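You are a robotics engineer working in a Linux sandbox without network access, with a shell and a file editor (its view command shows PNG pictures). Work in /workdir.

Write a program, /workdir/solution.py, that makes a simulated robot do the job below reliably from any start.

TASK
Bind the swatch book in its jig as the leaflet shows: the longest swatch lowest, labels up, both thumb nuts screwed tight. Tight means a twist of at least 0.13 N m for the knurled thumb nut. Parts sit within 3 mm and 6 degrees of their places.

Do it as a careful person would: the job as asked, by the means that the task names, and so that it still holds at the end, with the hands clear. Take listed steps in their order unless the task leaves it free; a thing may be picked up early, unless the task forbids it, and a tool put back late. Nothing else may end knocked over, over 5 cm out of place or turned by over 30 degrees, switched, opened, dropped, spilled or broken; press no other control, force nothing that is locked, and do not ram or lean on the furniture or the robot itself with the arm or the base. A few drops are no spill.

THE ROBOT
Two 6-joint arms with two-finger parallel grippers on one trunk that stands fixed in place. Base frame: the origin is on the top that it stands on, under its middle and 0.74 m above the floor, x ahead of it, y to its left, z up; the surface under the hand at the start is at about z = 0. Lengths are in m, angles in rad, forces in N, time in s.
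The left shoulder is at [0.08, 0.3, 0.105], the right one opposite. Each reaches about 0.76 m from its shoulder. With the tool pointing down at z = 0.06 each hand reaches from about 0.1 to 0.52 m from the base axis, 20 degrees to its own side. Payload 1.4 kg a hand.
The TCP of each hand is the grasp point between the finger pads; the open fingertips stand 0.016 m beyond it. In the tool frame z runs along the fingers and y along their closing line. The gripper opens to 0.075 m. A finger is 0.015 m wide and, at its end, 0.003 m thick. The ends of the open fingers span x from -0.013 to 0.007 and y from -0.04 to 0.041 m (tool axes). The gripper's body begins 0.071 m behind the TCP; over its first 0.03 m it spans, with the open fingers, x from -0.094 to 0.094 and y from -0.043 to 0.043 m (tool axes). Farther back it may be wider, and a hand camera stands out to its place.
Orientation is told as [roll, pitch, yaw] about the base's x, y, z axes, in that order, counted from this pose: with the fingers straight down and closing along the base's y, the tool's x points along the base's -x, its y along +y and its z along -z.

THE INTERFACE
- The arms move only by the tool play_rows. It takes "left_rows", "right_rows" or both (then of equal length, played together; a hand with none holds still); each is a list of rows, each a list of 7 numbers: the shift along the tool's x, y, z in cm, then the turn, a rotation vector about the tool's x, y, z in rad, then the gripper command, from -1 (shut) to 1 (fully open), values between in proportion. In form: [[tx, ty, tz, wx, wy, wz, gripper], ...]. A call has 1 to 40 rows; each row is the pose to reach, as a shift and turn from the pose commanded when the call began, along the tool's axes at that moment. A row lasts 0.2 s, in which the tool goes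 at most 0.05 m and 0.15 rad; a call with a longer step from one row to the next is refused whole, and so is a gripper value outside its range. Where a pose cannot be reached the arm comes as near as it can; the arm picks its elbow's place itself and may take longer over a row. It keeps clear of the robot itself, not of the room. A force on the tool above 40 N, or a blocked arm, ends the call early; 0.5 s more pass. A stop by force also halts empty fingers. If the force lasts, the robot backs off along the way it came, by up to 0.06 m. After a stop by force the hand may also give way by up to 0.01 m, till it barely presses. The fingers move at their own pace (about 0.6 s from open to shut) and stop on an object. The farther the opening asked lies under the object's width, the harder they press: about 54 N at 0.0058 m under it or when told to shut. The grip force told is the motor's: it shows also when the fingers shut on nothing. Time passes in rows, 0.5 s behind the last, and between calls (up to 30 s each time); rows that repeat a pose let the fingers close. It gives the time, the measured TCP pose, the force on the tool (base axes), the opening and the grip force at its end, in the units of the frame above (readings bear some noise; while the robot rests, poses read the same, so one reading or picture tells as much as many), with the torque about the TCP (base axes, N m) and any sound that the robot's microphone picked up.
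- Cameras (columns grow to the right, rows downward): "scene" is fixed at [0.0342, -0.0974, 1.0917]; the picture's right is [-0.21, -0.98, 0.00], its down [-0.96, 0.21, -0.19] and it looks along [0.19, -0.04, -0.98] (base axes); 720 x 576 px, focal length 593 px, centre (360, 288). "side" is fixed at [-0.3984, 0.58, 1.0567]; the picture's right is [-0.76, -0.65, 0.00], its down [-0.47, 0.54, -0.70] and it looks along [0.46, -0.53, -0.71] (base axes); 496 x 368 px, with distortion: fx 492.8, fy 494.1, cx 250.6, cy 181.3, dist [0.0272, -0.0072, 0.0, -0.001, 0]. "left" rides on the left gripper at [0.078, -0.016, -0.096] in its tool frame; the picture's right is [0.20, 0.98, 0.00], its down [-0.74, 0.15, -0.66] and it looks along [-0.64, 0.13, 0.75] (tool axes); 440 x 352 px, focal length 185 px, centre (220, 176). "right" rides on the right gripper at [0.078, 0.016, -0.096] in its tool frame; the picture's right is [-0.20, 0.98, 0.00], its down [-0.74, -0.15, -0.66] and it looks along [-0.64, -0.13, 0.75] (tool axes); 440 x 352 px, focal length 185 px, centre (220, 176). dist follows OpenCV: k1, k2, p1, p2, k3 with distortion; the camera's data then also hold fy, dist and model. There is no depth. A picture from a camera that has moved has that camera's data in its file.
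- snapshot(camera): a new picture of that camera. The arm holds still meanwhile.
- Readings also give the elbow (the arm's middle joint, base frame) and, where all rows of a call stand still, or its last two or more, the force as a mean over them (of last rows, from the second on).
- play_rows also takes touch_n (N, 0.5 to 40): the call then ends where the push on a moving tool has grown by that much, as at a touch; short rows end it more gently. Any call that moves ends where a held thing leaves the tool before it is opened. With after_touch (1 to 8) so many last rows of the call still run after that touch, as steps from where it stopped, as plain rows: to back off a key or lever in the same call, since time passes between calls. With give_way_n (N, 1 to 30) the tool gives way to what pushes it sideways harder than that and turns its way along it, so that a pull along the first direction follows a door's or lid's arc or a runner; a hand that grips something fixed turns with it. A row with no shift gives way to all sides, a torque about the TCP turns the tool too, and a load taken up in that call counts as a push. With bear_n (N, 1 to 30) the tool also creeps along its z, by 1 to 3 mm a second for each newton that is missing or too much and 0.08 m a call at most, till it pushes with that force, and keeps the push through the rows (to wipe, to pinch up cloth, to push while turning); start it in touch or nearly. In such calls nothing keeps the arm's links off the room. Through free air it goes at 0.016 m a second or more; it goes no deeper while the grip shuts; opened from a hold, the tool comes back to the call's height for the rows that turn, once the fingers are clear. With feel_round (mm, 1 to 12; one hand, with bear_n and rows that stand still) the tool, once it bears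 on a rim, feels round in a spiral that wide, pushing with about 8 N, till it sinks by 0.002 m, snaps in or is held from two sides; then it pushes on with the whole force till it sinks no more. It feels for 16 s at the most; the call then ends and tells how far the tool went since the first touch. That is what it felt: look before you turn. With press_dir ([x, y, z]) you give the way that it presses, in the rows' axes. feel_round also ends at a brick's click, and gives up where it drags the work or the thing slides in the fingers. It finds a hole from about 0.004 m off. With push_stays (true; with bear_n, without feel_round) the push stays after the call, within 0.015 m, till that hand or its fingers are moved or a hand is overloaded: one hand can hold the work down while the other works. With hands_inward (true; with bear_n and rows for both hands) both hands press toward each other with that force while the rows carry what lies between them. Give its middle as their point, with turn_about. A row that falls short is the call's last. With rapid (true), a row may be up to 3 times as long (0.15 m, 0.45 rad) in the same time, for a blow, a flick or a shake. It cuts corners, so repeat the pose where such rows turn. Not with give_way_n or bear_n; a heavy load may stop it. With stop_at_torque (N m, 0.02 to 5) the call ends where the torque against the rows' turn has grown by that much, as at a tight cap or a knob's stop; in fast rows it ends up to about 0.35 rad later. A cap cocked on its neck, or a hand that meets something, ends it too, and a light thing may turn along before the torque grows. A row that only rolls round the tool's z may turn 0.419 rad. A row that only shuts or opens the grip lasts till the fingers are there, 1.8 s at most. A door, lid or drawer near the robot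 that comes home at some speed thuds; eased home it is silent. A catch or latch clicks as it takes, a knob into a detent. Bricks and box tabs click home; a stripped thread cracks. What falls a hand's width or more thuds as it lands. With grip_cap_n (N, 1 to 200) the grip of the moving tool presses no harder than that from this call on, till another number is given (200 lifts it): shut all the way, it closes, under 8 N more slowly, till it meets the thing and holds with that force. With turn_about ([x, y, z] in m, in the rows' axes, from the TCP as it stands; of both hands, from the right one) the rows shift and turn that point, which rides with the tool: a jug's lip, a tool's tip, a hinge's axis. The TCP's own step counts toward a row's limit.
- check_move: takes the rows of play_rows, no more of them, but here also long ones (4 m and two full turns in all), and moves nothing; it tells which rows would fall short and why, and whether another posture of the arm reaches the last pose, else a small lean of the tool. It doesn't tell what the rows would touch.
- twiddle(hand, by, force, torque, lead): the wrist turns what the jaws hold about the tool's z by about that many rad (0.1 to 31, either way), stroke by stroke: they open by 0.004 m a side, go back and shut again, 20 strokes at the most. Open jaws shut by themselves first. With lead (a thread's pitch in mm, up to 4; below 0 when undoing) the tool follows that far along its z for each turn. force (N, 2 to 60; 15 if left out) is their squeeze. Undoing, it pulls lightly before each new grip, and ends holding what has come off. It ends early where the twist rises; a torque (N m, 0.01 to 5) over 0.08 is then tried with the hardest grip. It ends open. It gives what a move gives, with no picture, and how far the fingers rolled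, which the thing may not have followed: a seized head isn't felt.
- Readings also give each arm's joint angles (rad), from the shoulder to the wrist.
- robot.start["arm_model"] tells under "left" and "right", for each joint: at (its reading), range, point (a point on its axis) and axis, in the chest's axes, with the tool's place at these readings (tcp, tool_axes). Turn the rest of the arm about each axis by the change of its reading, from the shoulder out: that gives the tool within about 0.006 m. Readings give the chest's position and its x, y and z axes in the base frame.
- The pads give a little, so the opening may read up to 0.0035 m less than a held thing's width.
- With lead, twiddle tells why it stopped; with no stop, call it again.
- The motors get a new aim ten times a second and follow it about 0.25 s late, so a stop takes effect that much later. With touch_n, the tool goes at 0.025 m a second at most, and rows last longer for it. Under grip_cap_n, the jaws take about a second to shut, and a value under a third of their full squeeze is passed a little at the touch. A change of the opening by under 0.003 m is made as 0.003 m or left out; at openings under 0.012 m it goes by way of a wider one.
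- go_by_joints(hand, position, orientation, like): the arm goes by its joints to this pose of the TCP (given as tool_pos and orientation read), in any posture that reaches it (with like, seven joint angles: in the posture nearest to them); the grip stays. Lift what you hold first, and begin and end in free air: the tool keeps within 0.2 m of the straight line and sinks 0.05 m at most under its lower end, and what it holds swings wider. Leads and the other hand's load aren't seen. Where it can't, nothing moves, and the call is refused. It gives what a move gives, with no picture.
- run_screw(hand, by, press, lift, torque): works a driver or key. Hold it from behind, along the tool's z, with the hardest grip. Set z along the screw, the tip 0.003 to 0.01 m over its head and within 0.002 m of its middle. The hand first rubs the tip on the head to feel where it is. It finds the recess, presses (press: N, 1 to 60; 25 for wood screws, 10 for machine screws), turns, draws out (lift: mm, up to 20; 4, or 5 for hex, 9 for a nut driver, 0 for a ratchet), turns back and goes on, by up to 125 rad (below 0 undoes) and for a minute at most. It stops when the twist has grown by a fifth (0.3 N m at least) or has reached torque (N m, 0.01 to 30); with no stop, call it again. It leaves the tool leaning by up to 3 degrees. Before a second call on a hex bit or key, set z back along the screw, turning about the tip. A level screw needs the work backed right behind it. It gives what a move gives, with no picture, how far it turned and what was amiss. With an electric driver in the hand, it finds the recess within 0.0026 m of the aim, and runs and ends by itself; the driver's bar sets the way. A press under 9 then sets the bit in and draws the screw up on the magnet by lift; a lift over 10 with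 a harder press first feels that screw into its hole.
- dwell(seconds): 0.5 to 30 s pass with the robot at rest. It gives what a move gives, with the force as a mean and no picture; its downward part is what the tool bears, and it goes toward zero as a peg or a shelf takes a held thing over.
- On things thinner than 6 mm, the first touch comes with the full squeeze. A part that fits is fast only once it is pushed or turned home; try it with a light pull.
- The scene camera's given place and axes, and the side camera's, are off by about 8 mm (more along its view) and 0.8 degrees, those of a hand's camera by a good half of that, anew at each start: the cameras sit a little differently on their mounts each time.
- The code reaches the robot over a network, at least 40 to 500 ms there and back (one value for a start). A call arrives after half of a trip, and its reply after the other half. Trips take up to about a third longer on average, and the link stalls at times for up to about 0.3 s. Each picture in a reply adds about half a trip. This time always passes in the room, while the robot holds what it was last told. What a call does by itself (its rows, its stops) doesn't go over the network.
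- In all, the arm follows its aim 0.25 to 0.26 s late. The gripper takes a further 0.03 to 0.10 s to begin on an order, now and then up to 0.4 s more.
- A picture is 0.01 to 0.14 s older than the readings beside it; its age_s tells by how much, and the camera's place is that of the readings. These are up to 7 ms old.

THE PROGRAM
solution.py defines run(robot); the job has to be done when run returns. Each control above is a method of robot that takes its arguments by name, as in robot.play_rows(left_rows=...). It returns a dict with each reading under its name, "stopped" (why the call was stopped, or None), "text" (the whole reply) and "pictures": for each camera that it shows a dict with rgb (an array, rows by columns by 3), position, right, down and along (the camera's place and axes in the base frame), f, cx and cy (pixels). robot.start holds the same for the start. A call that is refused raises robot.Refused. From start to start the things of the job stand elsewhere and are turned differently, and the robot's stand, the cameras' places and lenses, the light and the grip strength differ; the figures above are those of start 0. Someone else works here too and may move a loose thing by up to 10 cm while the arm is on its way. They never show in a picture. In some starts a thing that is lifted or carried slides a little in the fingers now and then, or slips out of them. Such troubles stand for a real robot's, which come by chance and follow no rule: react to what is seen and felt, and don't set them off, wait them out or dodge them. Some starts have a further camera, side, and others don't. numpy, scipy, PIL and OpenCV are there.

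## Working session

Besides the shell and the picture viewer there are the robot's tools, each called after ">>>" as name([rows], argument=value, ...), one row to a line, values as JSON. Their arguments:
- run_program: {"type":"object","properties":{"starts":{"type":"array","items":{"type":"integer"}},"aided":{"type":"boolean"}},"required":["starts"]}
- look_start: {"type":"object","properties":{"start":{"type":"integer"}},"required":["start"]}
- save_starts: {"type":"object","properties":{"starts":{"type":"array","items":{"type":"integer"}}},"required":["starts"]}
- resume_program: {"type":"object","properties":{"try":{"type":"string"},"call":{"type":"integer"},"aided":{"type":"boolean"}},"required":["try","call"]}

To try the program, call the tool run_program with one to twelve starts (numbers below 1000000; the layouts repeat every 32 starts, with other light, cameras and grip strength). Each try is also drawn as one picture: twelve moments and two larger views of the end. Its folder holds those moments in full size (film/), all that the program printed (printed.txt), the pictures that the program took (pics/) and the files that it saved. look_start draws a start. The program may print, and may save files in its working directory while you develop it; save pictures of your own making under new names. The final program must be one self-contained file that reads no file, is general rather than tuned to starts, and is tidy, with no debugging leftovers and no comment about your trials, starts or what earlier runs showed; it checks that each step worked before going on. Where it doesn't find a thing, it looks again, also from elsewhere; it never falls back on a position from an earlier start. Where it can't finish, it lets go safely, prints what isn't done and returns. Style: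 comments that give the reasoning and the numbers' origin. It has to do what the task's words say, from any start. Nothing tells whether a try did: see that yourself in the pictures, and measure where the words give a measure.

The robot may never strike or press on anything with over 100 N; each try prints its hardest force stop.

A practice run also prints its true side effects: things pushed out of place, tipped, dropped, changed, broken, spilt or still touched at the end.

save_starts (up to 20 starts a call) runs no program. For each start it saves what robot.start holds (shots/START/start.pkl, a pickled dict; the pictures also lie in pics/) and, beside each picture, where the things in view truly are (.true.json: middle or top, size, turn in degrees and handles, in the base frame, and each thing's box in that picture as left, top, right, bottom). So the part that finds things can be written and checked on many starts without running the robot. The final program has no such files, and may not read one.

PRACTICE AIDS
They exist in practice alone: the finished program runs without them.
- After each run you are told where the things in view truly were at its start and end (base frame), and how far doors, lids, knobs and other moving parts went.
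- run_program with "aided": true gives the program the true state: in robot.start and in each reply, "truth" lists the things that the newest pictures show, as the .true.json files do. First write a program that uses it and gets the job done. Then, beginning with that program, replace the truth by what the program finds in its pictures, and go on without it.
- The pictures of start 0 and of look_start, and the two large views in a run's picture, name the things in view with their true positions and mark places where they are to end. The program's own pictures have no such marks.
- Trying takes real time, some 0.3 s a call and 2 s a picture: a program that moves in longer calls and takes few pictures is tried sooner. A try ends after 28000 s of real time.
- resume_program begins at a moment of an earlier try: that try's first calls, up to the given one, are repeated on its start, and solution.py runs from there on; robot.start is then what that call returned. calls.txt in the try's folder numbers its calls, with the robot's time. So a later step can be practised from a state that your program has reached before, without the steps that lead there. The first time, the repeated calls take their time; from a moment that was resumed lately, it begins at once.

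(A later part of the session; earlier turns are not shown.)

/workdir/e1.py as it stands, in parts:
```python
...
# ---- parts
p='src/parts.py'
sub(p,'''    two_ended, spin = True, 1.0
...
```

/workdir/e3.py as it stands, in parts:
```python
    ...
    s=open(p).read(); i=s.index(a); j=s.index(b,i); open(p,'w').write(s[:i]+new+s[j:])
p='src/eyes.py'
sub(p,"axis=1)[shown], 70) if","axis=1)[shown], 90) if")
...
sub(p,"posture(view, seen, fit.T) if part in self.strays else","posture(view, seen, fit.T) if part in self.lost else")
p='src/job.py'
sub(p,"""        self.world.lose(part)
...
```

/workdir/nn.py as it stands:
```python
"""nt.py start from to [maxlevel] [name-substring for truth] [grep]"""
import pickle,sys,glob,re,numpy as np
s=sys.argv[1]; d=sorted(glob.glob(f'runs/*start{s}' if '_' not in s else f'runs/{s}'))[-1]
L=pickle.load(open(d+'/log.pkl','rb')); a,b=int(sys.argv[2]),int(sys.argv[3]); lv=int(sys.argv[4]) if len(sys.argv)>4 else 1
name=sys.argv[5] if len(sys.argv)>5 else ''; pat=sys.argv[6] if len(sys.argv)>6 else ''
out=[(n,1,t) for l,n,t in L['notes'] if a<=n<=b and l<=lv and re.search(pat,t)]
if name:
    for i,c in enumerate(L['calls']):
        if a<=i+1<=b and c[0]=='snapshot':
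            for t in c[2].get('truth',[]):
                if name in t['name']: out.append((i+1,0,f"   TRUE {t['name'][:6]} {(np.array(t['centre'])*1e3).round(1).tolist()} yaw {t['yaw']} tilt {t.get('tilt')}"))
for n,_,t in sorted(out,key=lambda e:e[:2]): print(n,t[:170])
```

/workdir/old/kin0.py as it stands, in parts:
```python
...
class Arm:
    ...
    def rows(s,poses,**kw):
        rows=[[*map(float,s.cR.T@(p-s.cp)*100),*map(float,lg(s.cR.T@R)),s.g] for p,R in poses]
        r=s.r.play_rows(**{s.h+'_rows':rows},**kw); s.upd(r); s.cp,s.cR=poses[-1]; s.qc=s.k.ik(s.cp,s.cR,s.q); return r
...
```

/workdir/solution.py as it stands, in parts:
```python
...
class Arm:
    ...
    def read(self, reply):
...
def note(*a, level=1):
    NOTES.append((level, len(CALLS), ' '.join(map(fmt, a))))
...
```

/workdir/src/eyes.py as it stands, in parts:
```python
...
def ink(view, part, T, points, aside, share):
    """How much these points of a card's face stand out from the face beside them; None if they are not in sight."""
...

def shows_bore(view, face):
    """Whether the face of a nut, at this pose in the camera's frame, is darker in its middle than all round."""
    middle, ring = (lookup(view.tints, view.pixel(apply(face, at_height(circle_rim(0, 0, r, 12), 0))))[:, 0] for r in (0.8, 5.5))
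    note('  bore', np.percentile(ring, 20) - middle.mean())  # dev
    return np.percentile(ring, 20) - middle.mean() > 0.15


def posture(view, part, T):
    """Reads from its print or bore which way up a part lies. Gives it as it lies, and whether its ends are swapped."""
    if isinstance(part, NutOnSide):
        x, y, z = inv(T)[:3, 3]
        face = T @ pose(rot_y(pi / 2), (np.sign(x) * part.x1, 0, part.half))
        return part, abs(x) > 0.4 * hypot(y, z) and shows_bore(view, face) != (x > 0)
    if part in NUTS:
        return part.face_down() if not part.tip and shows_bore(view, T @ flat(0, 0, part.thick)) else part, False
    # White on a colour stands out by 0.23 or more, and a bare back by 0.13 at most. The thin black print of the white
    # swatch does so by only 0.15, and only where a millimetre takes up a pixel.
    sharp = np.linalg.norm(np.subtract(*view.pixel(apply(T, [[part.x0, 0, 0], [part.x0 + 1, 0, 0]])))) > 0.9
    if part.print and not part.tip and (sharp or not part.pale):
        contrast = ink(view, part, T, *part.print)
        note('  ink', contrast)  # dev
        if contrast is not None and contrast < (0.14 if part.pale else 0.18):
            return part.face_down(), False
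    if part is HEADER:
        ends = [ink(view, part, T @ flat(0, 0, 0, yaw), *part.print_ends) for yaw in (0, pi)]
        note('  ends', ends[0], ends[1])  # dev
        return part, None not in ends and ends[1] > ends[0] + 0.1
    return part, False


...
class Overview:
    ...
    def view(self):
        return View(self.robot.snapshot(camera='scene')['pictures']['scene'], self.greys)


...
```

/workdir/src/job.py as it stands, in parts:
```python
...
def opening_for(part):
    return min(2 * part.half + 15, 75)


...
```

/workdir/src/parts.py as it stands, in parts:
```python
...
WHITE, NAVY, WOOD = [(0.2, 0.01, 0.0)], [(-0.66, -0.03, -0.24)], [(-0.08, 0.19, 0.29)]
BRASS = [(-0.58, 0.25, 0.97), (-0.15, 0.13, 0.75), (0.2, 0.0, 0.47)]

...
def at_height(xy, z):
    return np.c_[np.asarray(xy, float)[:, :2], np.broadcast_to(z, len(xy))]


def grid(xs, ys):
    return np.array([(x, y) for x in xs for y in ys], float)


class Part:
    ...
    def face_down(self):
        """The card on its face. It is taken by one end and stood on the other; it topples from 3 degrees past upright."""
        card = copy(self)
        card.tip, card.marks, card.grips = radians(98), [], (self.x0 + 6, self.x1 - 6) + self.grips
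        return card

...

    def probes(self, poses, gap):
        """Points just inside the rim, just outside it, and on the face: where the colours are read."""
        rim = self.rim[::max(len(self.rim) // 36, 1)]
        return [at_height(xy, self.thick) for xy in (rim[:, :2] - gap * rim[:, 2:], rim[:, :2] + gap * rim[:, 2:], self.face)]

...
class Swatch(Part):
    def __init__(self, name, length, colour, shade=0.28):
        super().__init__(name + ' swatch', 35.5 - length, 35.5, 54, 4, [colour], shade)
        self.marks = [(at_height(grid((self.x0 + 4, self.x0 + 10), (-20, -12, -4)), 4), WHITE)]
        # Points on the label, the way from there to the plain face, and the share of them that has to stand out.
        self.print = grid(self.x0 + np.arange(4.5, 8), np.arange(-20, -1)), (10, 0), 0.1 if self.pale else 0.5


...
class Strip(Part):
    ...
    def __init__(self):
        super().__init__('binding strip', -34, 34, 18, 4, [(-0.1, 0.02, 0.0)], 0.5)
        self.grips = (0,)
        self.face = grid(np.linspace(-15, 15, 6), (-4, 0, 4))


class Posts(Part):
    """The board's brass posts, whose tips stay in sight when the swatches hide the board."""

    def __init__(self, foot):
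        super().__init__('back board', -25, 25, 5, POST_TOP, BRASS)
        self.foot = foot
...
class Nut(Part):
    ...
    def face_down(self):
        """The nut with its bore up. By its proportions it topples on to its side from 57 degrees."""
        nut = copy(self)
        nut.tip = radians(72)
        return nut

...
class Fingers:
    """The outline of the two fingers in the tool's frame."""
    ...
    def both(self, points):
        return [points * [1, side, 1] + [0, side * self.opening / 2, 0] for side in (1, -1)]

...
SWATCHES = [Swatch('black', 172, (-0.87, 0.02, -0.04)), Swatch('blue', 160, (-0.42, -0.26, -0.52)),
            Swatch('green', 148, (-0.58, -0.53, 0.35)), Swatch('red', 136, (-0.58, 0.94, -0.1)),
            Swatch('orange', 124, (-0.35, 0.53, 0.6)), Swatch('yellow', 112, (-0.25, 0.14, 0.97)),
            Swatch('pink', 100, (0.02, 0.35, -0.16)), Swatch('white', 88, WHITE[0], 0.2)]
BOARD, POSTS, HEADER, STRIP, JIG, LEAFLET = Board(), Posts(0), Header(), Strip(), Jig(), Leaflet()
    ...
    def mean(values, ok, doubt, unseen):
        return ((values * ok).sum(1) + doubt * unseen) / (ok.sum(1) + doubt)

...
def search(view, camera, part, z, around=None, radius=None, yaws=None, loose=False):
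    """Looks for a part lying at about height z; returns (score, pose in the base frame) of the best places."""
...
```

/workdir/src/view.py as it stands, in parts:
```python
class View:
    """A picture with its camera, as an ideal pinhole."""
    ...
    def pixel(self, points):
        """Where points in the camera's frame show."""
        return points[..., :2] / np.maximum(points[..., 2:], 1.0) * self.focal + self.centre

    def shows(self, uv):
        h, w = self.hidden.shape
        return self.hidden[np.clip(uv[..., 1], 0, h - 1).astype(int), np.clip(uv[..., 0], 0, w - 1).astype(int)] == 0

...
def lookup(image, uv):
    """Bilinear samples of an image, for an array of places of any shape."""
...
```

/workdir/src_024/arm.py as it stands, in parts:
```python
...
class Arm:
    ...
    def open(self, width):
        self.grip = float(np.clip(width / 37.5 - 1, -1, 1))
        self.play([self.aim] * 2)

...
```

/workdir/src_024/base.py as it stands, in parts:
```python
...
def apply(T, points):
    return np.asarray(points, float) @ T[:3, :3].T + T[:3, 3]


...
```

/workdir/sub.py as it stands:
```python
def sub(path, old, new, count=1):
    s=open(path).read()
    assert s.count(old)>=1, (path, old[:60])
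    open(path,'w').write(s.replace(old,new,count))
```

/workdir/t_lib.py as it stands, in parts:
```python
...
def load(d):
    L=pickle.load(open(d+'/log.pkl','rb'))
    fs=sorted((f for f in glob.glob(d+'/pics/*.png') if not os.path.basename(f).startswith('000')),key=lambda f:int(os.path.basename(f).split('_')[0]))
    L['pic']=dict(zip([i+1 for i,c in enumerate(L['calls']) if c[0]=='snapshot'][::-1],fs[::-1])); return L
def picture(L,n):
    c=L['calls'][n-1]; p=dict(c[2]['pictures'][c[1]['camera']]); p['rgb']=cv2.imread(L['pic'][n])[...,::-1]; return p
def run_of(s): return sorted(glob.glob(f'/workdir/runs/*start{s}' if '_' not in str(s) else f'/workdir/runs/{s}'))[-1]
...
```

View /workdir/v/a.png

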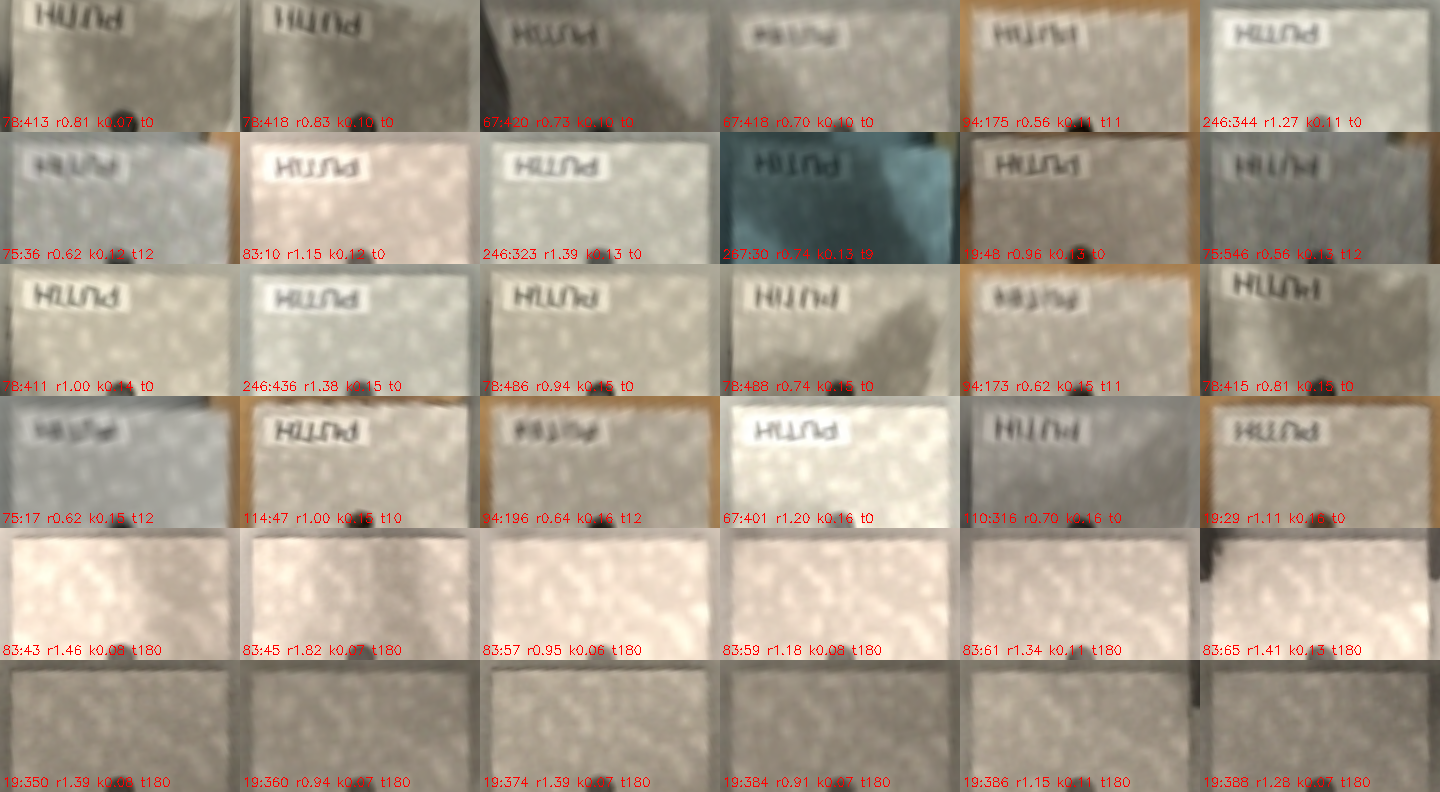

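```bash
cd /workdir && cat > t_wl3.py <<'E'
from t_lib import *
W=SWATCHES[7]; D=pickle.load(open('white.pkl','rb')); rows=[]
def stat(v,T,sgn=1):
    xs=W.x0+np.arange(1,13,.5); g=grid(xs,sgn*np.arange(-19,-2,1.))
    uv=v.pixel(apply(T,at_height(g,4)))
    if v.shows(uv).mean()<.8: return None
    p=lookup(v.tints,uv)[:,0].reshape(len(xs),-1).mean(1)
    out=[]
    for k in (6,7,8):
        out.append((np.minimum(p[:-2*k],p[2*k:])-p[k:-k]).max())
    k=7; out.append(((p[:-2*k]+p[2*k:])/2-p[k:-k]).max())
    return out
for o in D:
    v=View(o['pic'],list(o['G']))
    for hull in Fingers(54).both(Fingers.HULL): pass
    s=stat(v,o['T']); e=stat(v,o['T'],-1)
    if s is None or e is None or o['z']>0.03: continue
    rows.append((o['res'],o['tilt']>120,*s,*e,o['run'],o['n']))
r=np.array([x[:10] for x in rows],float)
for lo,hi in zip((0,.4,.5,.6,.7,.8,1,1.3),(.4,.5,.6,.7,.8,1,1.3,9)):
    m=(r[:,0]>=lo)&(r[:,0]<hi); up=m&(r[:,1]==0); dn=m&(r[:,1]==1)
    if not m.any(): continue
    print(lo,hi,up.sum(),dn.sum())
    for j in (0,1,3):
        print('   ',j,'up',np.sort(r[up,2+j])[:6].round(3),np.median(r[up,2+j]).round(3) if up.any() else '','dn',np.sort(r[dn,2+j])[::-1][:3].round(3),'blank',np.sort(r[m,6+j])[::-1][:4].round(3))
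print(sorted([(round(x[3],3),round(x[0],2),x[-2],x[-1]) for x in rows if not x[1]])[:12])
E
python t_wl3.py
```

```text
0 0.4 3 3
    0 up [-0.02 -0.02  0.01] -0.017 dn [-0.01 -0.01 -0.01] blank [-0.01 -0.01 -0.01 -0.01]
    1 up [-0.02 -0.02  0.  ] -0.02 dn [-0.01 -0.01 -0.01] blank [-0.01 -0.01 -0.01 -0.01]
    3 up [0.   0.01 0.02] 0.007 dn [-0.   -0.   -0.01] blank [-0.   -0.   -0.   -0.01]
0.4 0.5 4 1
    0 up [0.04 0.09 0.1  0.11] 0.093 dn [-0.] blank [ 0.01  0.    0.   -0.01]
    1 up [0.04 0.1  0.1  0.11] 0.097 dn [-0.] blank [ 0.01  0.   -0.   -0.01]
    3 up [0.05 0.11 0.11 0.12] 0.108 dn [-0.] blank [ 0.03  0.    0.   -0.  ]
0.5 0.6 6 0
    0 up [0.09 0.09 0.1  0.12 0.12 0.12] 0.109 dn [] blank [ 0.02  0.01  0.   -0.  ]
    1 up [0.09 0.1  0.1  0.12 0.12 0.12] 0.113 dn [] blank [ 0.02  0.   -0.   -0.  ]
    3 up [0.1  0.11 0.11 0.14 0.14 0.14] 0.125 dn [] blank [0.02 0.01 0.01 0.  ]
0.6 0.7 26 0
    0 up [0.06 0.08 0.09 0.1  0.1  0.12] 0.165 dn [] blank [0.03 0.03 0.03 0.02]
    1 up [0.04 0.08 0.1  0.1  0.1  0.11] 0.167 dn [] blank [0.03 0.03 0.03 0.02]
    3 up [0.12 0.12 0.13 0.13 0.13 0.14] 0.182 dn [] blank [0.03 0.03 0.03 0.03]
0.7 0.8 44 0
    0 up [0.1  0.1  0.12 0.12 0.12 0.12] 0.155 dn [] blank [0.03 0.02 0.02 0.02]
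    1 up [0.1  0.1  0.11 0.12 0.12 0.12] 0.165 dn [] blank [0.03 0.02 0.02 0.02]
    3 up [0.12 0.12 0.13 0.14 0.14 0.14] 0.181 dn [] blank [0.04 0.03 0.03 0.03]
0.8 1 44 3
    0 up [0.03 0.03 0.04 0.09 0.11 0.12] 0.185 dn [0.02 0.02 0.01] blank [0.1  0.07 0.04 0.04]
    1 up [0.01 0.02 0.04 0.08 0.12 0.13] 0.194 dn [0.02 0.02 0.01] blank [0.14 0.09 0.04 0.04]
    3 up [0.03 0.04 0.05 0.13 0.15 0.16] 0.211 dn [0.02 0.02 0.02] blank [0.23 0.23 0.1  0.1 ]
1 1.3 74 3
    0 up [-0.17  0.12  0.12  0.12  0.13  0.13] 0.191 dn [0.02 0.02 0.01] blank [0.06 0.03 0.03 0.03]
    1 up [-0.22  0.07  0.1   0.1   0.12  0.13] 0.178 dn [0.03 0.02 0.01] blank [0.07 0.04 0.03 0.03]
    3 up [0.   0.15 0.15 0.15 0.15 0.16] 0.199 dn [0.03 0.03 0.02] blank [0.07 0.07 0.04 0.04]
1.3 9 241 8
    0 up [-0.15 -0.14 -0.12  0.12  0.14  0.15] 0.27 dn [0.03 0.03 0.02] blank [0.04 0.04 0.04 0.03]
    1 up [-0.2  -0.18 -0.17  0.05  0.14  0.14] 0.225 dn [0.03 0.03 0.02] blank [0.04 0.04 0.03 0.03]
    3 up [-0.04 -0.01  0.01  0.14  0.15  0.15] 0.251 dn [0.04 0.04 0.03] blank [0.05 0.04 0.04 0.04]
[(np.float32(-0.219), np.float64(1.06), '030_start298', 1188), (np.float32(-0.195), np.float64(1.45), '030_start298', 1212), (np.float32(-0.182), np.float64(1.4), '030_start298', 1208), (np.float32(-0.173), np.float64(1.45), '030_start298', 1210), (np.float32(-0.022), np.float64(0.3), '030_start246', 358), (np.float32(-0.02), np.float64(0.26), '030_start246', 362), (np.float32(0.004), np.float64(0.35), '030_start246', 356), (np.float32(0.012), np.float64(0.81), '019_start78', 415), (np.float32(0.017), np.float64(0.83), '019_start78', 418), (np.float32(0.037), np.float64(0.81), '019_start78', 413), (np.float32(0.042), np.float64(0.45), '030_start246', 354), (np.float32(0.045), np.float64(0.61), '019_start78', 494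)]
```

```bash
cd /workdir && python nn.py 236 500 1064 1 "" "scene|find bind|TROUBLE" | cut -c1-130 | awk '$1>600' | head -90; grep -h "find binding strip" runs/0[23]*_*/notes.txt | grep -v "030_start236" | awk '{a=($10>$11)?$10:$11; print a, $8}' | python -c "
import sys,numpy as np
r=np.loadtxt(sys.stdin); print(len(r),np.percentile(r[:,0],(1,5,10,25,50)),np.percentile(r[:,1],(1,5,10,25,50)))"
```

```text
602   find binding strip score 0.65 0.51 agree 0.35 0.51 off [3.2 5.9 -29.4 17.6 17.5 22.3]
602   find binding strip score 0.73 0.58 agree 0.35 0.46 off [4.9 -1.95 -4.3 19.3 30.7 -12.5]
602 TROUBLE there is no room for the fingers beside the binding strip
606 TROUBLE the binding strip is out of reach
612   find binding strip score 0.33 0.32 agree 0.11 0.17 off [-0.40 -0.26 -0.87 0.00 1.12 4.4]
616 scene scene binding strip 0.72 [-13.3 337.8 8.0] 1.89 in sight 0.57
616 scene scene binding strip 0.72 [-13.3 337.8 8.0] 1.89 in sight 0.57
623 scene scene binding strip 0.68 [256.5 -6.4 54.1] 2.9 in sight 1.00
640   find binding strip score 0.58 0.57 agree 0.57 0.59 off [0.69 5.9 13.3 37.5 8.3 7.7]
640   find binding strip score 0.67 0.48 agree 0.46 0.56 off [6.2 -27.6 -3.9 -0.47 10.6 21.9]
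642   find binding strip score 0.61 0.54 agree 0.38 0.48 off [3.5 -13.1 -1.72 -3.4 -2.3 -4.4]
642   find binding strip score 0.64 0.60 agree 0.34 0.47 off [9.8 -12.2 7.3 -3.4 -3.4 -8.7]
642 TROUBLE the binding strip is not where it was
645   find binding strip score 0.32 0.32 agree 0.16 0.17 off [-1.31 1.42 -2.5 0.29 2.2 -1.54]
649 scene scene binding strip 0.72 [-13.8 337.6 8.0] 1.91 in sight 0.57
649 scene scene binding strip 0.72 [-13.8 337.6 8.0] 1.91 in sight 0.57
656 scene scene binding strip 0.65 [142.6 618.5 8.0] 1.53 in sight 0.48
657 scene left arm binding strip 0.61 [-3.7 377.3 8.0] 0.73 in sight 0.60
658 scene right arm binding strip 0.70 [53.0 -387.4 8.0] 0.11 in sight 0.62
665 scene scene binding strip 0.72 [325.9 536.0 8.0] 0.30 in sight 0.45
666 scene left arm binding strip 0.69 [507.5 544.4 8.0] 0.39 in sight 1.00
684   find binding strip score 0.66 0.48 agree 0.45 0.32 off [3.0 -0.01 -3.9 1.45 -3.4 2.9]
684   find binding strip score 0.70 0.60 agree 0.48 0.55 off [10.2 2.2 -16.2 5.6 29.6 32.7]
684 TROUBLE the left arm cannot take up the pose
695   find binding strip score 0.66 0.64 agree 0.27 0.42 off [6.9 4.5 -4.9 -8.5 4.6 18.4]
695   find binding strip score 0.66 0.58 agree 0.36 0.47 off [2.2 3.4 -3.5 12.1 3.0 22.9]
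697   find binding strip score 0.64 0.54 agree 0.45 0.30 off [0.42 -0.60 0.56 7.0 1.84 4.0]
697   find binding strip score 0.64 0.56 agree 0.48 0.49 off [-7.3 1.41 6.8 29.7 12.8 -14.4]
697 TROUBLE the binding strip is not where it was
703   find binding strip score 0.44 0.37 agree 0.22 0.34 off [1.94 -0.88 6.3 1.23 0.44 1.33]
707 scene scene binding strip 0.72 [-10.6 334.8 8.0] 1.99 in sight 0.50
707 scene scene binding strip 0.72 [-10.6 334.8 8.0] 1.99 in sight 0.50
714 scene scene binding strip 0.65 [143.3 622.4 8.0] 1.56 in sight 0.45
715 scene left arm binding strip 0.64 [393.2 621.3 8.0] 2.5 in sight 0.57
716 scene right arm binding strip 0.63 [50.7 -387.9 8.0] 3.1 in sight 0.90
725 TROUBLE the binding strip is out of reach
731   find binding strip score 0.43 0.37 agree 0.15 0.21 off [2.8 -0.85 7.5 2.4 5.0 1.62]
735 scene scene binding strip 0.75 [-15.9 -391.1 8.0] 1.46 in sight 0.57
735 scene scene binding strip 0.75 [-15.9 -391.1 8.0] 1.46 in sight 0.57
742 scene scene binding strip 0.69 [-4.6 -405.1 8.0] 0.94 in sight 0.76
757   find binding strip score 0.71 0.66 agree 0.01 0.30 off [79.3 -44.1 -0.68 -5.2 -2.9 29.0]
757   find binding strip score 0.59 0.44 agree 0.03 0.22 off [20.4 -50.1 -23.9 30.5 38.0 -22.6]
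759 TROUBLE the right arm was stopped: out of reach
765 TROUBLE the binding strip is out of reach
771   find binding strip score 0.44 0.36 agree 0.15 0.36 off [2.2 0.26 7.6 -0.22 -1.75 -1.05]
775 scene scene binding strip 0.74 [-16.6 -392.7 8.0] 1.47 in sight 0.55
775 scene scene binding strip 0.74 [-16.6 -392.7 8.0] 1.47 in sight 0.55
782 scene scene binding strip 0.67 [-5.5 -404.7 8.0] 0.94 in sight 0.76
797   find binding strip score 0.72 0.69 agree 0.00 0.26 off [78.3 -42.1 -1.15 30.5 10.9 34.4]
797   find binding strip score 0.67 0.53 agree 0.05 0.13 off [73.0 -48.1 -13.2 -18.4 13.9 56.0]
797 TROUBLE the binding strip is not where it was
806   find binding strip score 0.42 0.37 agree 0.15 0.28 off [2.1 -0.79 7.4 0.82 -2.6 4.3]
810 scene scene binding strip 0.72 [-10.6 334.6 8.0] 1.99 in sight 0.50
810 scene scene binding strip 0.72 [-10.6 334.6 8.0] 1.99 in sight 0.50
817 scene scene binding strip 0.69 [10.3 -383.1 8.0] 1.20 in sight 0.45
818 scene left arm binding strip 0.61 [395.3 628.0 8.0] 2.7 in sight 0.69
819 scene right arm binding strip 0.69 [11.7 -375.0 8.0] 2.5 in sight 0.43
826 scene scene binding strip 0.73 [60.0 -613.5 8.0] 1.68 in sight 0.60
827 scene left arm binding strip 0.67 [491.3 511.9 8.0] 1.66 in sight 1.00
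845   find binding strip score 0.60 0.44 agree 0.56 0.32 off [7.8 2.1 -16.3 -24.9 -12.1 -5.9]
845   find binding strip score 0.66 0.42 agree 0.61 0.43 off [7.8 1.85 -16.8 -40.8 -12.8 -7.6]
845 TROUBLE the binding strip is not where it was
848   find binding strip score 0.36 0.34 agree 0.20 0.08 off [-1.24 0.79 -0.51 -0.21 -2.6 1.27]
854 scene scene binding strip 0.72 [-11.2 335.3 8.0] 1.96 in sight 0.50
854 scene scene binding strip 0.72 [-11.2 335.3 8.0] 1.96 in sight 0.50
861 scene scene binding strip 0.63 [2.1 249.3 8.0] 2.5 in sight 0.62
862 scene left arm binding strip 0.63 [400.1 627.9 8.0] 2.7 in sight 0.62
863 scene right arm binding strip 0.62 [239.5 -392.7 8.0] 0.03 in sight 0.48
870 scene scene binding strip 0.75 [403.6 461.6 8.0] 1.05 in sight 0.45
871 scene left arm binding strip 0.72 [478.7 411.4 8.0] 1.13 in sight 0.67
872 scene right arm binding strip 0.71 [388.0 -197.9 8.0] 1.79 in sight 1.00
889   find binding strip score 0.84 0.81 agree 0.37 0.79 off [0.70 -4.2 -4.3 -2.4 1.43 -7.9]
889   find binding strip score 0.84 0.81 agree 0.43 0.74 off [-0.31 -4.3 -3.2 -10.7 -4.1 -7.5]
891   find binding strip score 0.86 0.86 agree 0.71 0.71 off [1.43 -0.61 -1.32 -2.1 -2.5 -0.87]
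891   find binding strip score 0.86 0.86 agree 0.69 0.68 off [2.1 -0.78 -2.6 -1.71 -4.7 -0.55]
893   find binding strip score 0.77 0.77 agree 0.69 0.69 off [0.59 0.04 -1.64 -0.16 -2.8 0.42]
893   find binding strip score 0.78 0.77 agree 0.68 0.66 off [1.13 -0.10 -2.8 1.65 -5.0 0.85]
895 TROUBLE the fingers meet something beside the binding strip
900   find binding strip score 0.89 0.89 agree 0.79 1.00 off [-2.1 0.16 1.14 -1.16 -2.3 0.43]
900   find binding strip score 0.90 0.89 agree 1.00 0.92 off [-1.63 -0.00 -0.43 -1.69 -8.0 0.96]
902   find binding strip score 0.88 0.87 agree 0.68 0.68 off [0.65 -0.58 -1.47 -1.47 -1.07 0.22]
902   find binding strip score 0.88 0.87 agree 0.67 0.68 off [1.27 -0.86 -2.6 -6.9 -1.60 0.13]
904   find binding strip score 0.84 0.84 agree 0.80 0.70 off [1.65 -0.52 -1.68 -0.09 -1.15 0.22]
904   find binding strip score 0.84 0.84 agree 0.76 0.54 off [2.2 -0.58 -2.8 2.8 -3.1 0.62]
906 TROUBLE the fingers meet something beside the binding strip
918   find binding strip score 0.89 0.89 agree 0.95 0.95 off [-1.82 -1.79 -1.41 2.2 -1.16 0.58]
918   find binding strip score 0.89 0.88 agree 0.95 0.95 off [-2.00 -1.33 -0.55 10.8 -1.52 0.78]
930 scene scene binding strip 0.71 [-13.5 337.0 8.0] 1.92 in sight 0.50
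930 scene scene binding strip 0.71 [-13.5 337.0 8.0] 1.92 in sight 0.50
937 scene scene binding strip 0.68 [376.2 -211.0 8.0] 1.69 in sight 1.00
383 [0.1946 0.471  0.59   0.69   0.75  ] [0.3364 0.54   0.64   0.72   0.77  ]
```

```bash
cd /workdir && cat > t_lystat.py <<'E'
import glob,re,collections,numpy as np
R=collections.defaultdict(list)
for f in sorted(glob.glob('runs/0[23][0-9]_*/notes.txt')):
    if int(f[5:8])<20: continue
    cur=None;buf={}
    for line in open(f):
        w=line.split()
        if len(w)<4: continue
        if w[2]=='PICK': cur=w[3]; buf={}
        elif w[2]=='TROUBLE': cur=None
        elif w[2]=='find' and cur and w[3]==cur:
            m=re.search(r'score (\S+) (\S+) agree (\S+) (\S+)',line); s=float(m[2]); a=max(float(m[3]),float(m[4]))
            buf[w[1]]=max(buf.get(w[1],(0,0)),(a,s))
        elif w[2]=='shut' and cur:
            for k,(n,(a,s)) in enumerate(buf.items()): R[cur].append((a+s,a,s,k,f[5:-10],n))
            cur=None
for k,v in R.items():
    v.sort(); print(k,len(v),'first looks',[(round(x[0],2),x[2]) for x in v if x[3]==0][:4],'later',[(round(x[0],2),x[2]) for x in v if x[3]][:4])
E
python t_lystat.py
```

```text
back 206 first looks [(1.25, 0.67), (1.35, 0.73), (1.37, 0.62), (1.39, 0.6)] later [(1.26, 0.61), (1.27, 0.59), (1.29, 0.49), (1.31, 0.57)]
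black 137 first looks [(1.49, 0.71), (1.51, 0.74), (1.54, 0.74), (1.55, 0.75)] later [(1.44, 0.64), (1.44, 0.62), (1.45, 0.66), (1.45, 0.64)]
blue 112 first looks [(1.53, 0.75), (1.54, 0.74), (1.55, 0.76), (1.55, 0.74)] later [(1.43, 0.64), (1.44, 0.66), (1.44, 0.66), (1.44, 0.65)]
green 143 first looks [(1.57, 0.7), (1.57, 0.76), (1.58, 0.77), (1.59, 0.8)] later [(1.41, 0.64), (1.41, 0.63), (1.43, 0.58), (1.45, 0.61)]
red 113 first looks [(1.59, 0.78), (1.59, 0.78), (1.61, 0.77), (1.61, 0.8)] later [(1.47, 0.7), (1.5, 0.72), (1.5, 0.69), (1.5, 0.68)]
orange 118 first looks [(1.54, 0.74), (1.58, 0.72), (1.6, 0.77), (1.6, 0.74)] later [(1.39, 0.61), (1.4, 0.64), (1.41, 0.63), (1.41, 0.61)]
yellow 136 first looks [(1.59, 0.74), (1.59, 0.78), (1.63, 0.77), (1.65, 0.79)] later [(1.37, 0.71), (1.54, 0.7), (1.55, 0.72), (1.55, 0.7)]
pink 126 first looks [(1.6, 0.73), (1.62, 0.73), (1.62, 0.7), (1.63, 0.75)] later [(1.37, 0.58), (1.46, 0.63), (1.46, 0.62), (1.46, 0.62)]
white 210 first looks [(1.23, 0.64), (1.54, 0.85), (1.59, 0.82), (1.61, 0.61)] later [(1.3, 0.61), (1.3, 0.6), (1.32, 0.63), (1.33, 0.64)]
header 135 first looks [(1.62, 0.76), (1.63, 0.84), (1.65, 0.81), (1.66, 0.8)] later [(1.47, 0.63), (1.51, 0.68), (1.51, 0.66), (1.52, 0.65)]
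binding 124 first looks [(1.41, 0.82), (1.41, 0.8), (1.43, 0.8), (1.45, 0.8)] later [(1.31, 0.74), (1.31, 0.7), (1.32, 0.78), (1.35, 0.8)]
first 198 first looks [(1.1, 0.57), (1.13, 0.79), (1.21, 0.82), (1.25, 0.82)] later [(1.14, 0.76), (1.16, 0.8), (1.18, 0.79), (1.18, 0.78)]
second 134 first looks [(1.42, 0.85), (1.62, 0.82), (1.64, 0.82), (1.69, 0.77)] later [(1.26, 0.86), (1.32, 0.85), (1.45, 0.84), (1.46, 0.79)]
```

```bash
cd /workdir && python nn.py 112 50 200 1 "board" "PICK|enter|MISS|PUT|jig|held|TROUBLE" | cut -c1-150 | head -70; echo; python nn.py 267 95 235 1 "black" "PICK|enter|MISS|PUT|posts|held|TROUBLE" | cut -c1-150 | head -60
```

```text
53    TRUE back b [320.0, -79.0, 41.0] yaw -78.0 tilt 0
53   find jig score 0.76 0.76 agree 0.23 0.86 off [-1.66 -2.3 0.95 -1.95 -4.2 -7.1]
53   jig True 5.0
55    TRUE back b [320.0, -79.0, 41.0] yaw -78.0 tilt 0
55   find jig score 0.72 0.69 agree 0.62 1.00 off [4.7 0.37 -0.40 0.05 0.08 0.28]
55   jig True 13.1
60    TRUE back b [320.0, -79.0, 41.0] yaw -78.0 tilt 0
62    TRUE back b [320.0, -79.0, 41.0] yaw -78.0 tilt 0
64    TRUE back b [320.0, -79.0, 41.0] yaw -78.0 tilt 0
67    TRUE back b [320.0, -79.0, 41.0] yaw -78.0 tilt 0
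70    TRUE back b [320.0, -79.0, 41.0] yaw -78.0 tilt 0
70   held [-40.7 0.27 6.4] [-0.75 -18.2 -0.67] 2.1
75    TRUE back b [301.0, -98.0, 52.0] yaw -90.0 tilt 2
75   held [-40.6 0.27 6.5] [-0.65 -18.1 -0.65] 0.49
75   find jig score 0.73 0.73 agree 0.50 0.75 off [-1.51 -0.33 -0.26 0.18 0.73 -0.20]
75   jig True 9.1
79   enter 0.00 0.00 depth 4.4 at [-0.48 -0.32 -5.1 -0.49 1.75 -0.17] F [-4.0 -3.4 2.8]
81   enter 0.00 0.00 depth 4.6 at [-0.94 0.31 -5.9 0.27 3.2 0.04] F [-3.6 -3.1 3.2]
82    TRUE back b [301.0, -100.0, 39.0] yaw -90.0 tilt 2
82   held [-40.6 0.28 6.5] [-0.70 -17.8 -0.65] 1.79
83   enter 0.00 0.00 depth 4.5 at [-1.04 0.24 -5.9 0.25 3.6 0.01] F [-3.1 -2.7 3.8]
83 MISS back board 0.00 0.00
86    TRUE back b [304.0, -101.0, 50.0] yaw -90.0 tilt 1
86   held [-40.6 0.29 6.5] [-0.65 -17.9 -0.65] 0.52
86   find jig score 0.74 0.71 agree 0.90 0.88 off [-1.00 -0.21 -0.14 0.14 0.80 -0.09]
86   jig True 8.4
88    TRUE back b [304.0, -98.0, 50.0] yaw -90.0 tilt 2
88   held [-40.6 0.30 6.5] [-0.66 -17.9 -0.66] 0.07
88   find jig score 0.74 0.73 agree 1.00 1.00 off [-0.95 -0.53 -0.05 0.10 0.25 -0.24]
88   jig True 8.6
91   enter 1.50 0.00 depth 4.1 at [-0.18 -0.04 -5.1 0.36 2.5 -0.45] F [-4.9 -3.5 1.00]
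93   enter 1.50 0.00 depth 4.4 at [-0.30 -0.09 -5.7 0.49 3.2 -0.79] F [-6.0 -4.0 2.4]
94    TRUE back b [301.0, -100.0, 39.0] yaw -91.0 tilt 2
94   held [-40.4 0.29 6.7] [-0.72 -17.0 -0.67] 14.7
95   enter 1.50 0.00 depth 4.1 at [-0.51 -0.12 -5.8 0.50 4.1 -0.79] F [-5.2 -4.0 2.7]
95 MISS back board 1.50 0.00
98    TRUE back b [302.0, -99.0, 50.0] yaw -90.0 tilt 1
98   held [-40.3 0.29 6.6] [-0.74 -17.1 -0.65] 1.92
98   find jig score 0.74 0.73 agree 0.96 0.96 off [-0.73 -0.32 0.43 0.10 -0.05 0.01]
98   jig True 3.9
103    TRUE back b [301.0, -99.0, 50.0] yaw -90.0 tilt 1
103   held [-40.2 0.29 6.6] [-0.81 -16.9 -0.64] 1.79
103   find jig score 0.74 0.73 agree 0.95 0.97 off [-0.78 -0.01 -0.23 0.10 0.14 -0.34]
103   jig True 5.9
105   enter -1.50 0.00 depth 1.71 at [-0.60 0.59 -2.5 0.18 2.0 0.06] F [-3.2 -2.6 3.2]
107   enter -1.50 0.00 depth 4.3 at [-1.29 1.23 -5.7 0.13 3.5 0.04] F [-5.1 -4.5 4.2]
108    TRUE back b [301.0, -99.0, 39.0] yaw -90.0 tilt 2
108   held [-40.2 0.32 6.7] [-0.86 -16.6 -0.69] 5.5
109   enter -1.50 0.00 depth 4.4 at [-1.27 1.27 -6.0 0.16 3.9 0.08] F [-4.3 -3.6 3.6]
109 MISS back board -1.50 0.00
112    TRUE back b [303.0, -101.0, 48.0] yaw -90.0 tilt 1
112   held [-40.2 0.30 6.7] [-0.90 -16.4 -0.65] 1.66
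112   find jig score 0.72 0.71 agree 0.89 0.94 off [-0.41 0.06 0.18 0.07 0.14 0.08]
112   jig True 1.17
117   enter 0.75 -1.30 depth 4.1 at [-0.47 0.25 -5.2 1.17 2.6 -0.17] F [-0.90 -1.30 3.0]
119   enter 0.75 -1.30 depth 4.3 at [-1.06 0.79 -5.7 1.42 3.4 -0.18] F [-6.0 -4.8 4.1]
120    TRUE back b [301.0, -100.0, 38.0] yaw -90.0 tilt 2
120   held [-40.3 0.33 6.7] [-0.91 -16.3 -0.69] 2.3
121   enter 0.75 -1.30 depth 4.5 at [-1.04 0.80 -5.9 1.43 3.5 -0.13] F [-6.0 -4.4 2.7]
121 MISS back board 0.75 -1.30
124    TRUE back b [302.0, -102.0, 51.0] yaw -90.0 tilt 2
124   held [-40.2 0.32 6.7] [-0.98 -16.3 -0.67] 2.0
124   find jig score 0.71 0.65 agree 0.70 0.71 off [0.13 -0.55 0.07 -0.08 0.20 -0.23]
124   jig True 4.0
128    TRUE back b [302.0, -100.0, 51.0] yaw -90.0 tilt 2
128   held [-40.2 0.31 6.6] [-0.99 -16.4 -0.65] 0.62
128   find jig score 0.74 0.73 agree 0.57 0.57 off [-1.05 -0.28 0.23 0.10 0.23 -0.13]
128   jig True 5.1
134   enter -0.75 -1.30 depth 4.1 at [-0.46 0.35 -4.9 0.88 2.2 0.23] F [-3.4 -3.7 2.6]
136   enter -0.75 -1.30 depth 4.3 at [-1.12 1.17 -5.7 1.07 3.5 0.47] F [-2.6 -2.4 5.3]

96    TRUE black  [262.0, -280.0, 14.0] yaw -77.0 tilt 0
96   posts 0.57 4.2 [0.41 -0.15 0.02 0.00 0.00 -0.29]
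101    TRUE black  [262.0, -280.0, 14.0] yaw -77.0 tilt 0
103    TRUE black  [262.0, -280.0, 14.0] yaw -77.0 tilt 0
105    TRUE black  [262.0, -280.0, 14.0] yaw -77.0 tilt 0
107    TRUE black  [262.0, -280.0, 14.0] yaw -77.0 tilt 0
110    TRUE black  [262.0, -280.0, 14.0] yaw -77.0 tilt 0
110   held [-1.04 -0.07 14.2] [0.32 2.6 0.24] 3.5
115    TRUE black  [291.0, 2.0, 70.0] yaw -90.0 tilt 2
115   held [-0.69 -0.08 14.2] [0.17 2.0 0.19] 3.9
126   enter 0.00 0.00 depth 1.16 at [0.08 -0.32 -1.16 -0.42 0.35 -0.01] F [-5.3 -5.5 2.0]
127   enter 0.00 0.00 depth 1.67 at [-0.52 0.55 -1.67 -0.21 0.84 -0.61] F [-7.6 -5.8 0.60]
128   enter 0.00 0.00 depth 1.55 at [-0.88 0.67 -1.55 -0.20 1.09 -0.64] F [-9.4 -8.8 -0.20]
129   enter 0.00 0.00 depth 1.53 at [-1.09 1.12 -1.53 -0.07 1.21 -1.13] F [-7.5 -6.8 2.3]
130    TRUE black  [287.0, 2.0, 62.0] yaw -91.0 tilt 0
130   held [-0.57 -0.06 14.1] [0.12 1.90 0.17] 0.98
131   enter 0.00 0.00 depth 1.53 at [-1.17 1.19 -1.53 -0.02 1.15 -1.08] F [-7.6 -6.4 1.10]
131 MISS black swatch 0.00 0.00
134    TRUE black  [292.0, 3.0, 67.0] yaw -90.0 tilt 2
134   held [-0.55 -0.06 14.1] [0.08 1.87 0.16] 0.14
138    TRUE black  [291.0, 2.0, 67.0] yaw -90.0 tilt 2
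138   held [-0.58 -0.06 14.1] [0.06 1.83 0.14] 0.01
143   enter 1.50 0.00 depth 1.09 at [1.88 -0.08 -1.09 -0.02 0.07 0.12] F [-6.2 -5.8 1.50]
144   enter 1.50 0.00 depth 1.11 at [0.51 1.12 -1.11 0.57 0.87 -0.11] F [-3.2 -2.4 3.1]
145   enter 1.50 0.00 depth 1.33 at [0.51 1.20 -1.33 0.50 0.99 -0.11] F [-7.9 -6.3 0.10]
146   enter 1.50 0.00 depth 1.42 at [0.29 1.71 -1.42 0.52 1.25 -0.79] F [-5.8 -5.3 2.9]
147    TRUE black  [289.0, 2.0, 62.0] yaw -91.0 tilt 0
147   held [-0.51 -0.06 14.0] [0.05 1.66 0.14] 0.74
148   enter 1.50 0.00 depth 1.37 at [0.19 1.71 -1.37 0.55 1.12 -0.77] F [-3.7 -4.2 3.4]
148 MISS black swatch 1.50 0.00
151    TRUE black  [290.0, 2.0, 71.0] yaw -90.0 tilt 2
151   held [-0.51 -0.07 14.0] [0.03 1.50 0.15] 0.71
153    TRUE black  [288.0, 1.0, 72.0] yaw -90.0 tilt 1
153   held [-0.49 -0.07 14.0] [0.06 1.51 0.16] 0.10
154   enter -1.50 0.00 depth 1.17 at [-1.93 -0.57 -1.17 -0.64 1.37 -0.36] F [-2.1 -1.60 4.2]
155   enter -1.50 0.00 depth 1.09 at [-2.1 -0.10 -1.09 -0.60 1.47 -1.27] F [-7.1 -6.2 0.40]
156   enter -1.50 0.00 depth 1.24 at [-2.2 0.17 -1.24 -0.51 1.57 -1.27] F [-6.5 -5.1 3.3]
157   enter -1.50 0.00 depth 1.19 at [-2.2 0.30 -1.19 -0.67 1.82 -1.40] F [-8.9 -8.8 1.40]
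158    TRUE black  [287.0, 1.0, 62.0] yaw -91.0 tilt 0
158   held [-0.51 -0.06 14.0] [0.04 1.25 0.15] 0.78
159   enter -1.50 0.00 depth 1.21 at [-2.1 0.41 -1.21 -0.66 1.57 -1.39] F [-9.4 -7.2 1.00]
159 MISS black swatch -1.50 0.00
162    TRUE black  [292.0, 0.0, 67.0] yaw -90.0 tilt 2
162   held [-0.53 -0.07 14.0] [0.04 1.13 0.16] 0.21
169    TRUE black  [290.0, -1.0, 67.0] yaw -90.0 tilt 1
169   held [-0.54 -0.07 14.0] [0.01 1.10 0.16] 0.17
170   enter 0.75 -1.30 depth 1.00 at [1.59 -1.56 -1.00 0.52 0.55 -0.34] F [-3.6 -3.4 4.0]
171   enter 0.75 -1.30 depth 0.75 at [0.61 -0.48 -0.75 0.99 1.09 -0.87] F [-6.0 -3.9 1.30]
172   enter 0.75 -1.30 depth 0.99 at [0.28 -0.28 -0.99 1.05 1.35 -0.86] F [-6.7 -6.1 2.3]
173   enter 0.75 -1.30 depth 1.11 at [0.03 0.47 -1.11 1.23 1.58 -1.55] F [-7.2 -5.7 2.3]
174    TRUE black  [288.0, 1.0, 62.0] yaw -91.0 tilt 1
174   held [-0.55 -0.07 14.0] [0.01 1.22 0.16] 0.17
175   enter 0.75 -1.30 depth 1.10 at [0.03 0.48 -1.10 1.24 1.70 -1.50] F [-6.1 -6.0 2.4]
175 MISS black swatch 0.75 -1.30
178    TRUE black  [288.0, 0.0, 67.0] yaw -90.0 tilt 1
178   held [-0.53 -0.08 14.0] [0.01 1.15 0.16] 0.16
185   enter -0.75 -1.30 depth 0.81 at [-0.49 -1.21 -0.81 -0.34 -0.17 -0.02] F [-5.0 -4.2 1.90]
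186   enter -0.75 -1.30 depth 1.19 at [-1.92 0.29 -1.19 0.27 0.69 -0.72] F [-2.3 -2.0 3.1]
187   enter -0.75 -1.30 depth 1.25 at [-2.2 0.53 -1.25 0.16 1.05 -0.84] F [-9.9 -8.0 0.90]
188   enter -0.75 -1.30 depth 1.20 at [-2.1 0.71 -1.20 0.10 1.13 -1.21] F [-4.9 -3.4 2.3]
```

```bash
cd /workdir && cp -r src src_030 && cp solution.py sol_030.py && python - <<'E'
from sub import sub
# ---- white label
sub('src/parts.py',"""(10, 0), 0.1 if self.pale else 0.5""","""(10, 0), 0.5""")
sub('src/eyes.py','''def shows_bore(view, face):''','''def word(view, part, T):
    """How much darker the word on a swatch's label is than the margins 3.5 mm to either side; None if it can't be read."""
    xs = part.x0 + np.arange(1, 13, 0.5)
    uv = view.pixel(apply(T, at_height(grid(xs, np.arange(-19, -2)), part.thick))).reshape(len(xs), -1, 2)
    if view.shows(uv).mean() < 0.9 or np.linalg.norm(uv[-1, 0] - uv[0, 0]) < 6:
        return None
    across = lookup(view.tints, uv)[..., 0].mean(1)
    return ((across[:-14] + across[14:]) / 2 - across[7:-7]).max()


def shows_bore(view, face):''')
s=open('src/eyes.py').read()
a=s.index("    # White on a colour stands out by 0.23"); b=s.index("    if part is HEADER:\n        ends")
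s=s[:a]+'''    if part.print and not part.tip:
        # White on a colour stands out by 0.23 or more, and a bare back by 0.13 at most. On the white swatch only the
        # word stands out, by 0.1 or more, and the weave by 0.04 at most.
        contrast, least = (word(view, part, T), 0.07) if part.pale else (ink(view, part, T, *part.print), 0.18)
        note('  ink', contrast)  # dev
        if contrast is not None and contrast < least:
            return part.face_down(), False
'''+s[b:]
open('src/eyes.py','w').write(s)

# ---- variants
sub('src/parts.py','''        self.face = grid(np.linspace(-15, 15, 6), (-4, 0, 4))
''','''        self.face = grid(np.linspace(-15, 15, 6), (-4, 0, 4))

    def by_ends(self):
        """The strip as it is taken where there is no room at its sides, such as between the ribs of its rest."""
        strip = copy(self)
        strip.turns, strip.widths = (pi / 2, -pi / 2), (self.x1 - self.x0,)
        return strip
''')
sub('src/parts.py','''    def probes(self, poses, gap):
        # It is nearly''','''    def glinting(self):
        """The nut as it looks from where its top mirrors a lamp."""
        nut = copy(self)
        nut.colours, nut.shade, nut.pale = GLINT + BRASS, 0.2, True
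        return nut

    def probes(self, poses, gap):
        # It is nearly''')
sub('src/parts.py',"BRASS = [(-0.58, 0.25, 0.97), (-0.15, 0.13, 0.75), (0.2, 0.0, 0.47)]","BRASS, GLINT = [(-0.58, 0.25, 0.97), (-0.15, 0.13, 0.75), (0.2, 0.0, 0.47)], [(0.4, 0.0, 0.1)]")
sub('src/job.py',"return min(2 * part.half + 15, 75)","return min(part.widths[0] + 15, 75)")
E
sed -n '/def find_on_table/,/def as_it_lies/p' src/eyes.py | head -5; cat t_scene.py | head -60; ls cases | head; python - <<'E'
from t_lib import *
L=load(run_of(239)); v=View(picture(L,12),[]); print(v.tints[150:163,291:303,0].round(2)); print(v.tints[155,291:303].round(2).T)
E
```

```text
    def find_on_table(self, eye, view, part, on_others, least_shown, least_score):
        """Searches the whole table. What is known is left out, unless the part may have fallen on it."""
        shown, camera = view.hidden.copy(), eye.camera()
        # Bright metal looks like many things, so the strip is first sought on the rest that it shares with the header.
        beside_header = part is STRIP and not on_others
from t_lib import *
import pickle as pk
class R:
    Refused=Exception
    def __init__(s,start): s.start=start
for d in sorted(glob.glob('runs/'+sys.argv[1]+'_*')):
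    L=load(d); n=next(i+1 for i,c in enumerate(L['calls']) if c[0]=='snapshot' and c[1]['camera']=='scene')
    k=n-2
    while L['calls'][k][0]=='snapshot': k-=1
    J=Job(R(L['calls'][k][2])); w=J.world; v=View(picture(L,n),[]); NOTES.clear(); w.find_jig(v)
    for hull in robot_hulls(J.arms): v.hide(inv(J.belief['scene']), hull)
    for p in SEARCH_ORDER: w.find_in_scene(v,p,False,0.75)
    tr=[np.array(t['centre'][:2])*1e3 for t in L['calls'][n-1][2]['truth'] if 'nut' in t['name']]
    print(d[-2:],'missing',[p.name for p in SEARCH_ORDER if p not in w.lying],'alikes',[p.name[:6] for p,_ in w.misses],[t.split('nut ')[1][:4] for _,_,t in NOTES if 'nut' in t],[round(min(np.linalg.norm(J.belief[p.name][:2,3]-t) for t in tr)) for p in NUTS if p in w.lying],flush=True)
0.pkl
019_start64.pkl
019_start65.pkl
019_start66.pkl
019_start67.pkl
019_start68.pkl
019_start69.pkl
019_start74.pkl
019_start75.pkl
019_start78.pkl
[[ 0.09  0.08  0.12  0.19  0.21  0.21  0.2   0.18  0.12  0.08  0.08  0.08]
 [ 0.08  0.09  0.2   0.23  0.24  0.24  0.24  0.23  0.2   0.11  0.07  0.07]
 [ 0.08  0.18  0.23  0.24  0.24  0.24  0.24  0.24  0.23  0.17  0.06  0.05]
 [ 0.15  0.22  0.24  0.24  0.25  0.24  0.24  0.24  0.24  0.19  0.01  0.02]
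 [ 0.17  0.22  0.24  0.24  0.25  0.24  0.24  0.24  0.24  0.19  0.02  0.03]
 [ 0.12  0.21  0.24  0.24  0.25  0.25  0.24  0.24  0.23  0.16 -0.11  0.01]
 [-0.06  0.17  0.23  0.24  0.24  0.24  0.24  0.24  0.21  0.06 -0.19  0.  ]
 [-0.09  0.06  0.15  0.22  0.24  0.24  0.23  0.21  0.08 -0.28 -0.31 -0.01]
 [-0.07 -0.28 -0.23  0.06  0.14  0.14  0.12  0.   -0.33 -0.61 -0.32 -0.04]
 [ 0.01 -0.25 -0.55 -0.49 -0.45 -0.45 -0.46 -0.59 -0.74 -0.58 -0.21 -0.06]
 [ 0.04 -0.05 -0.39 -0.68 -0.83 -0.84 -0.81 -0.78 -0.64 -0.34 -0.13 -0.06]
 [ 0.04  0.02 -0.04 -0.24 -0.55 -0.58 -0.51 -0.41 -0.27 -0.16 -0.14 -0.07]
 [ 0.04  0.02  0.03 -0.03 -0.17 -0.2  -0.2  -0.18 -0.13 -0.09 -0.12 -0.06]]
[[ 0.12  0.21  0.24  0.24  0.25  0.25  0.24  0.24  0.23  0.16 -0.11  0.01]
 [ 0.01  0.01  0.01  0.01  0.01  0.01  0.01  0.01  0.01  0.02  0.04  0.03]
 [ 0.06  0.01 -0.03 -0.04 -0.05 -0.05 -0.05 -0.04 -0.02  0.01  0.07  0.04]]
```

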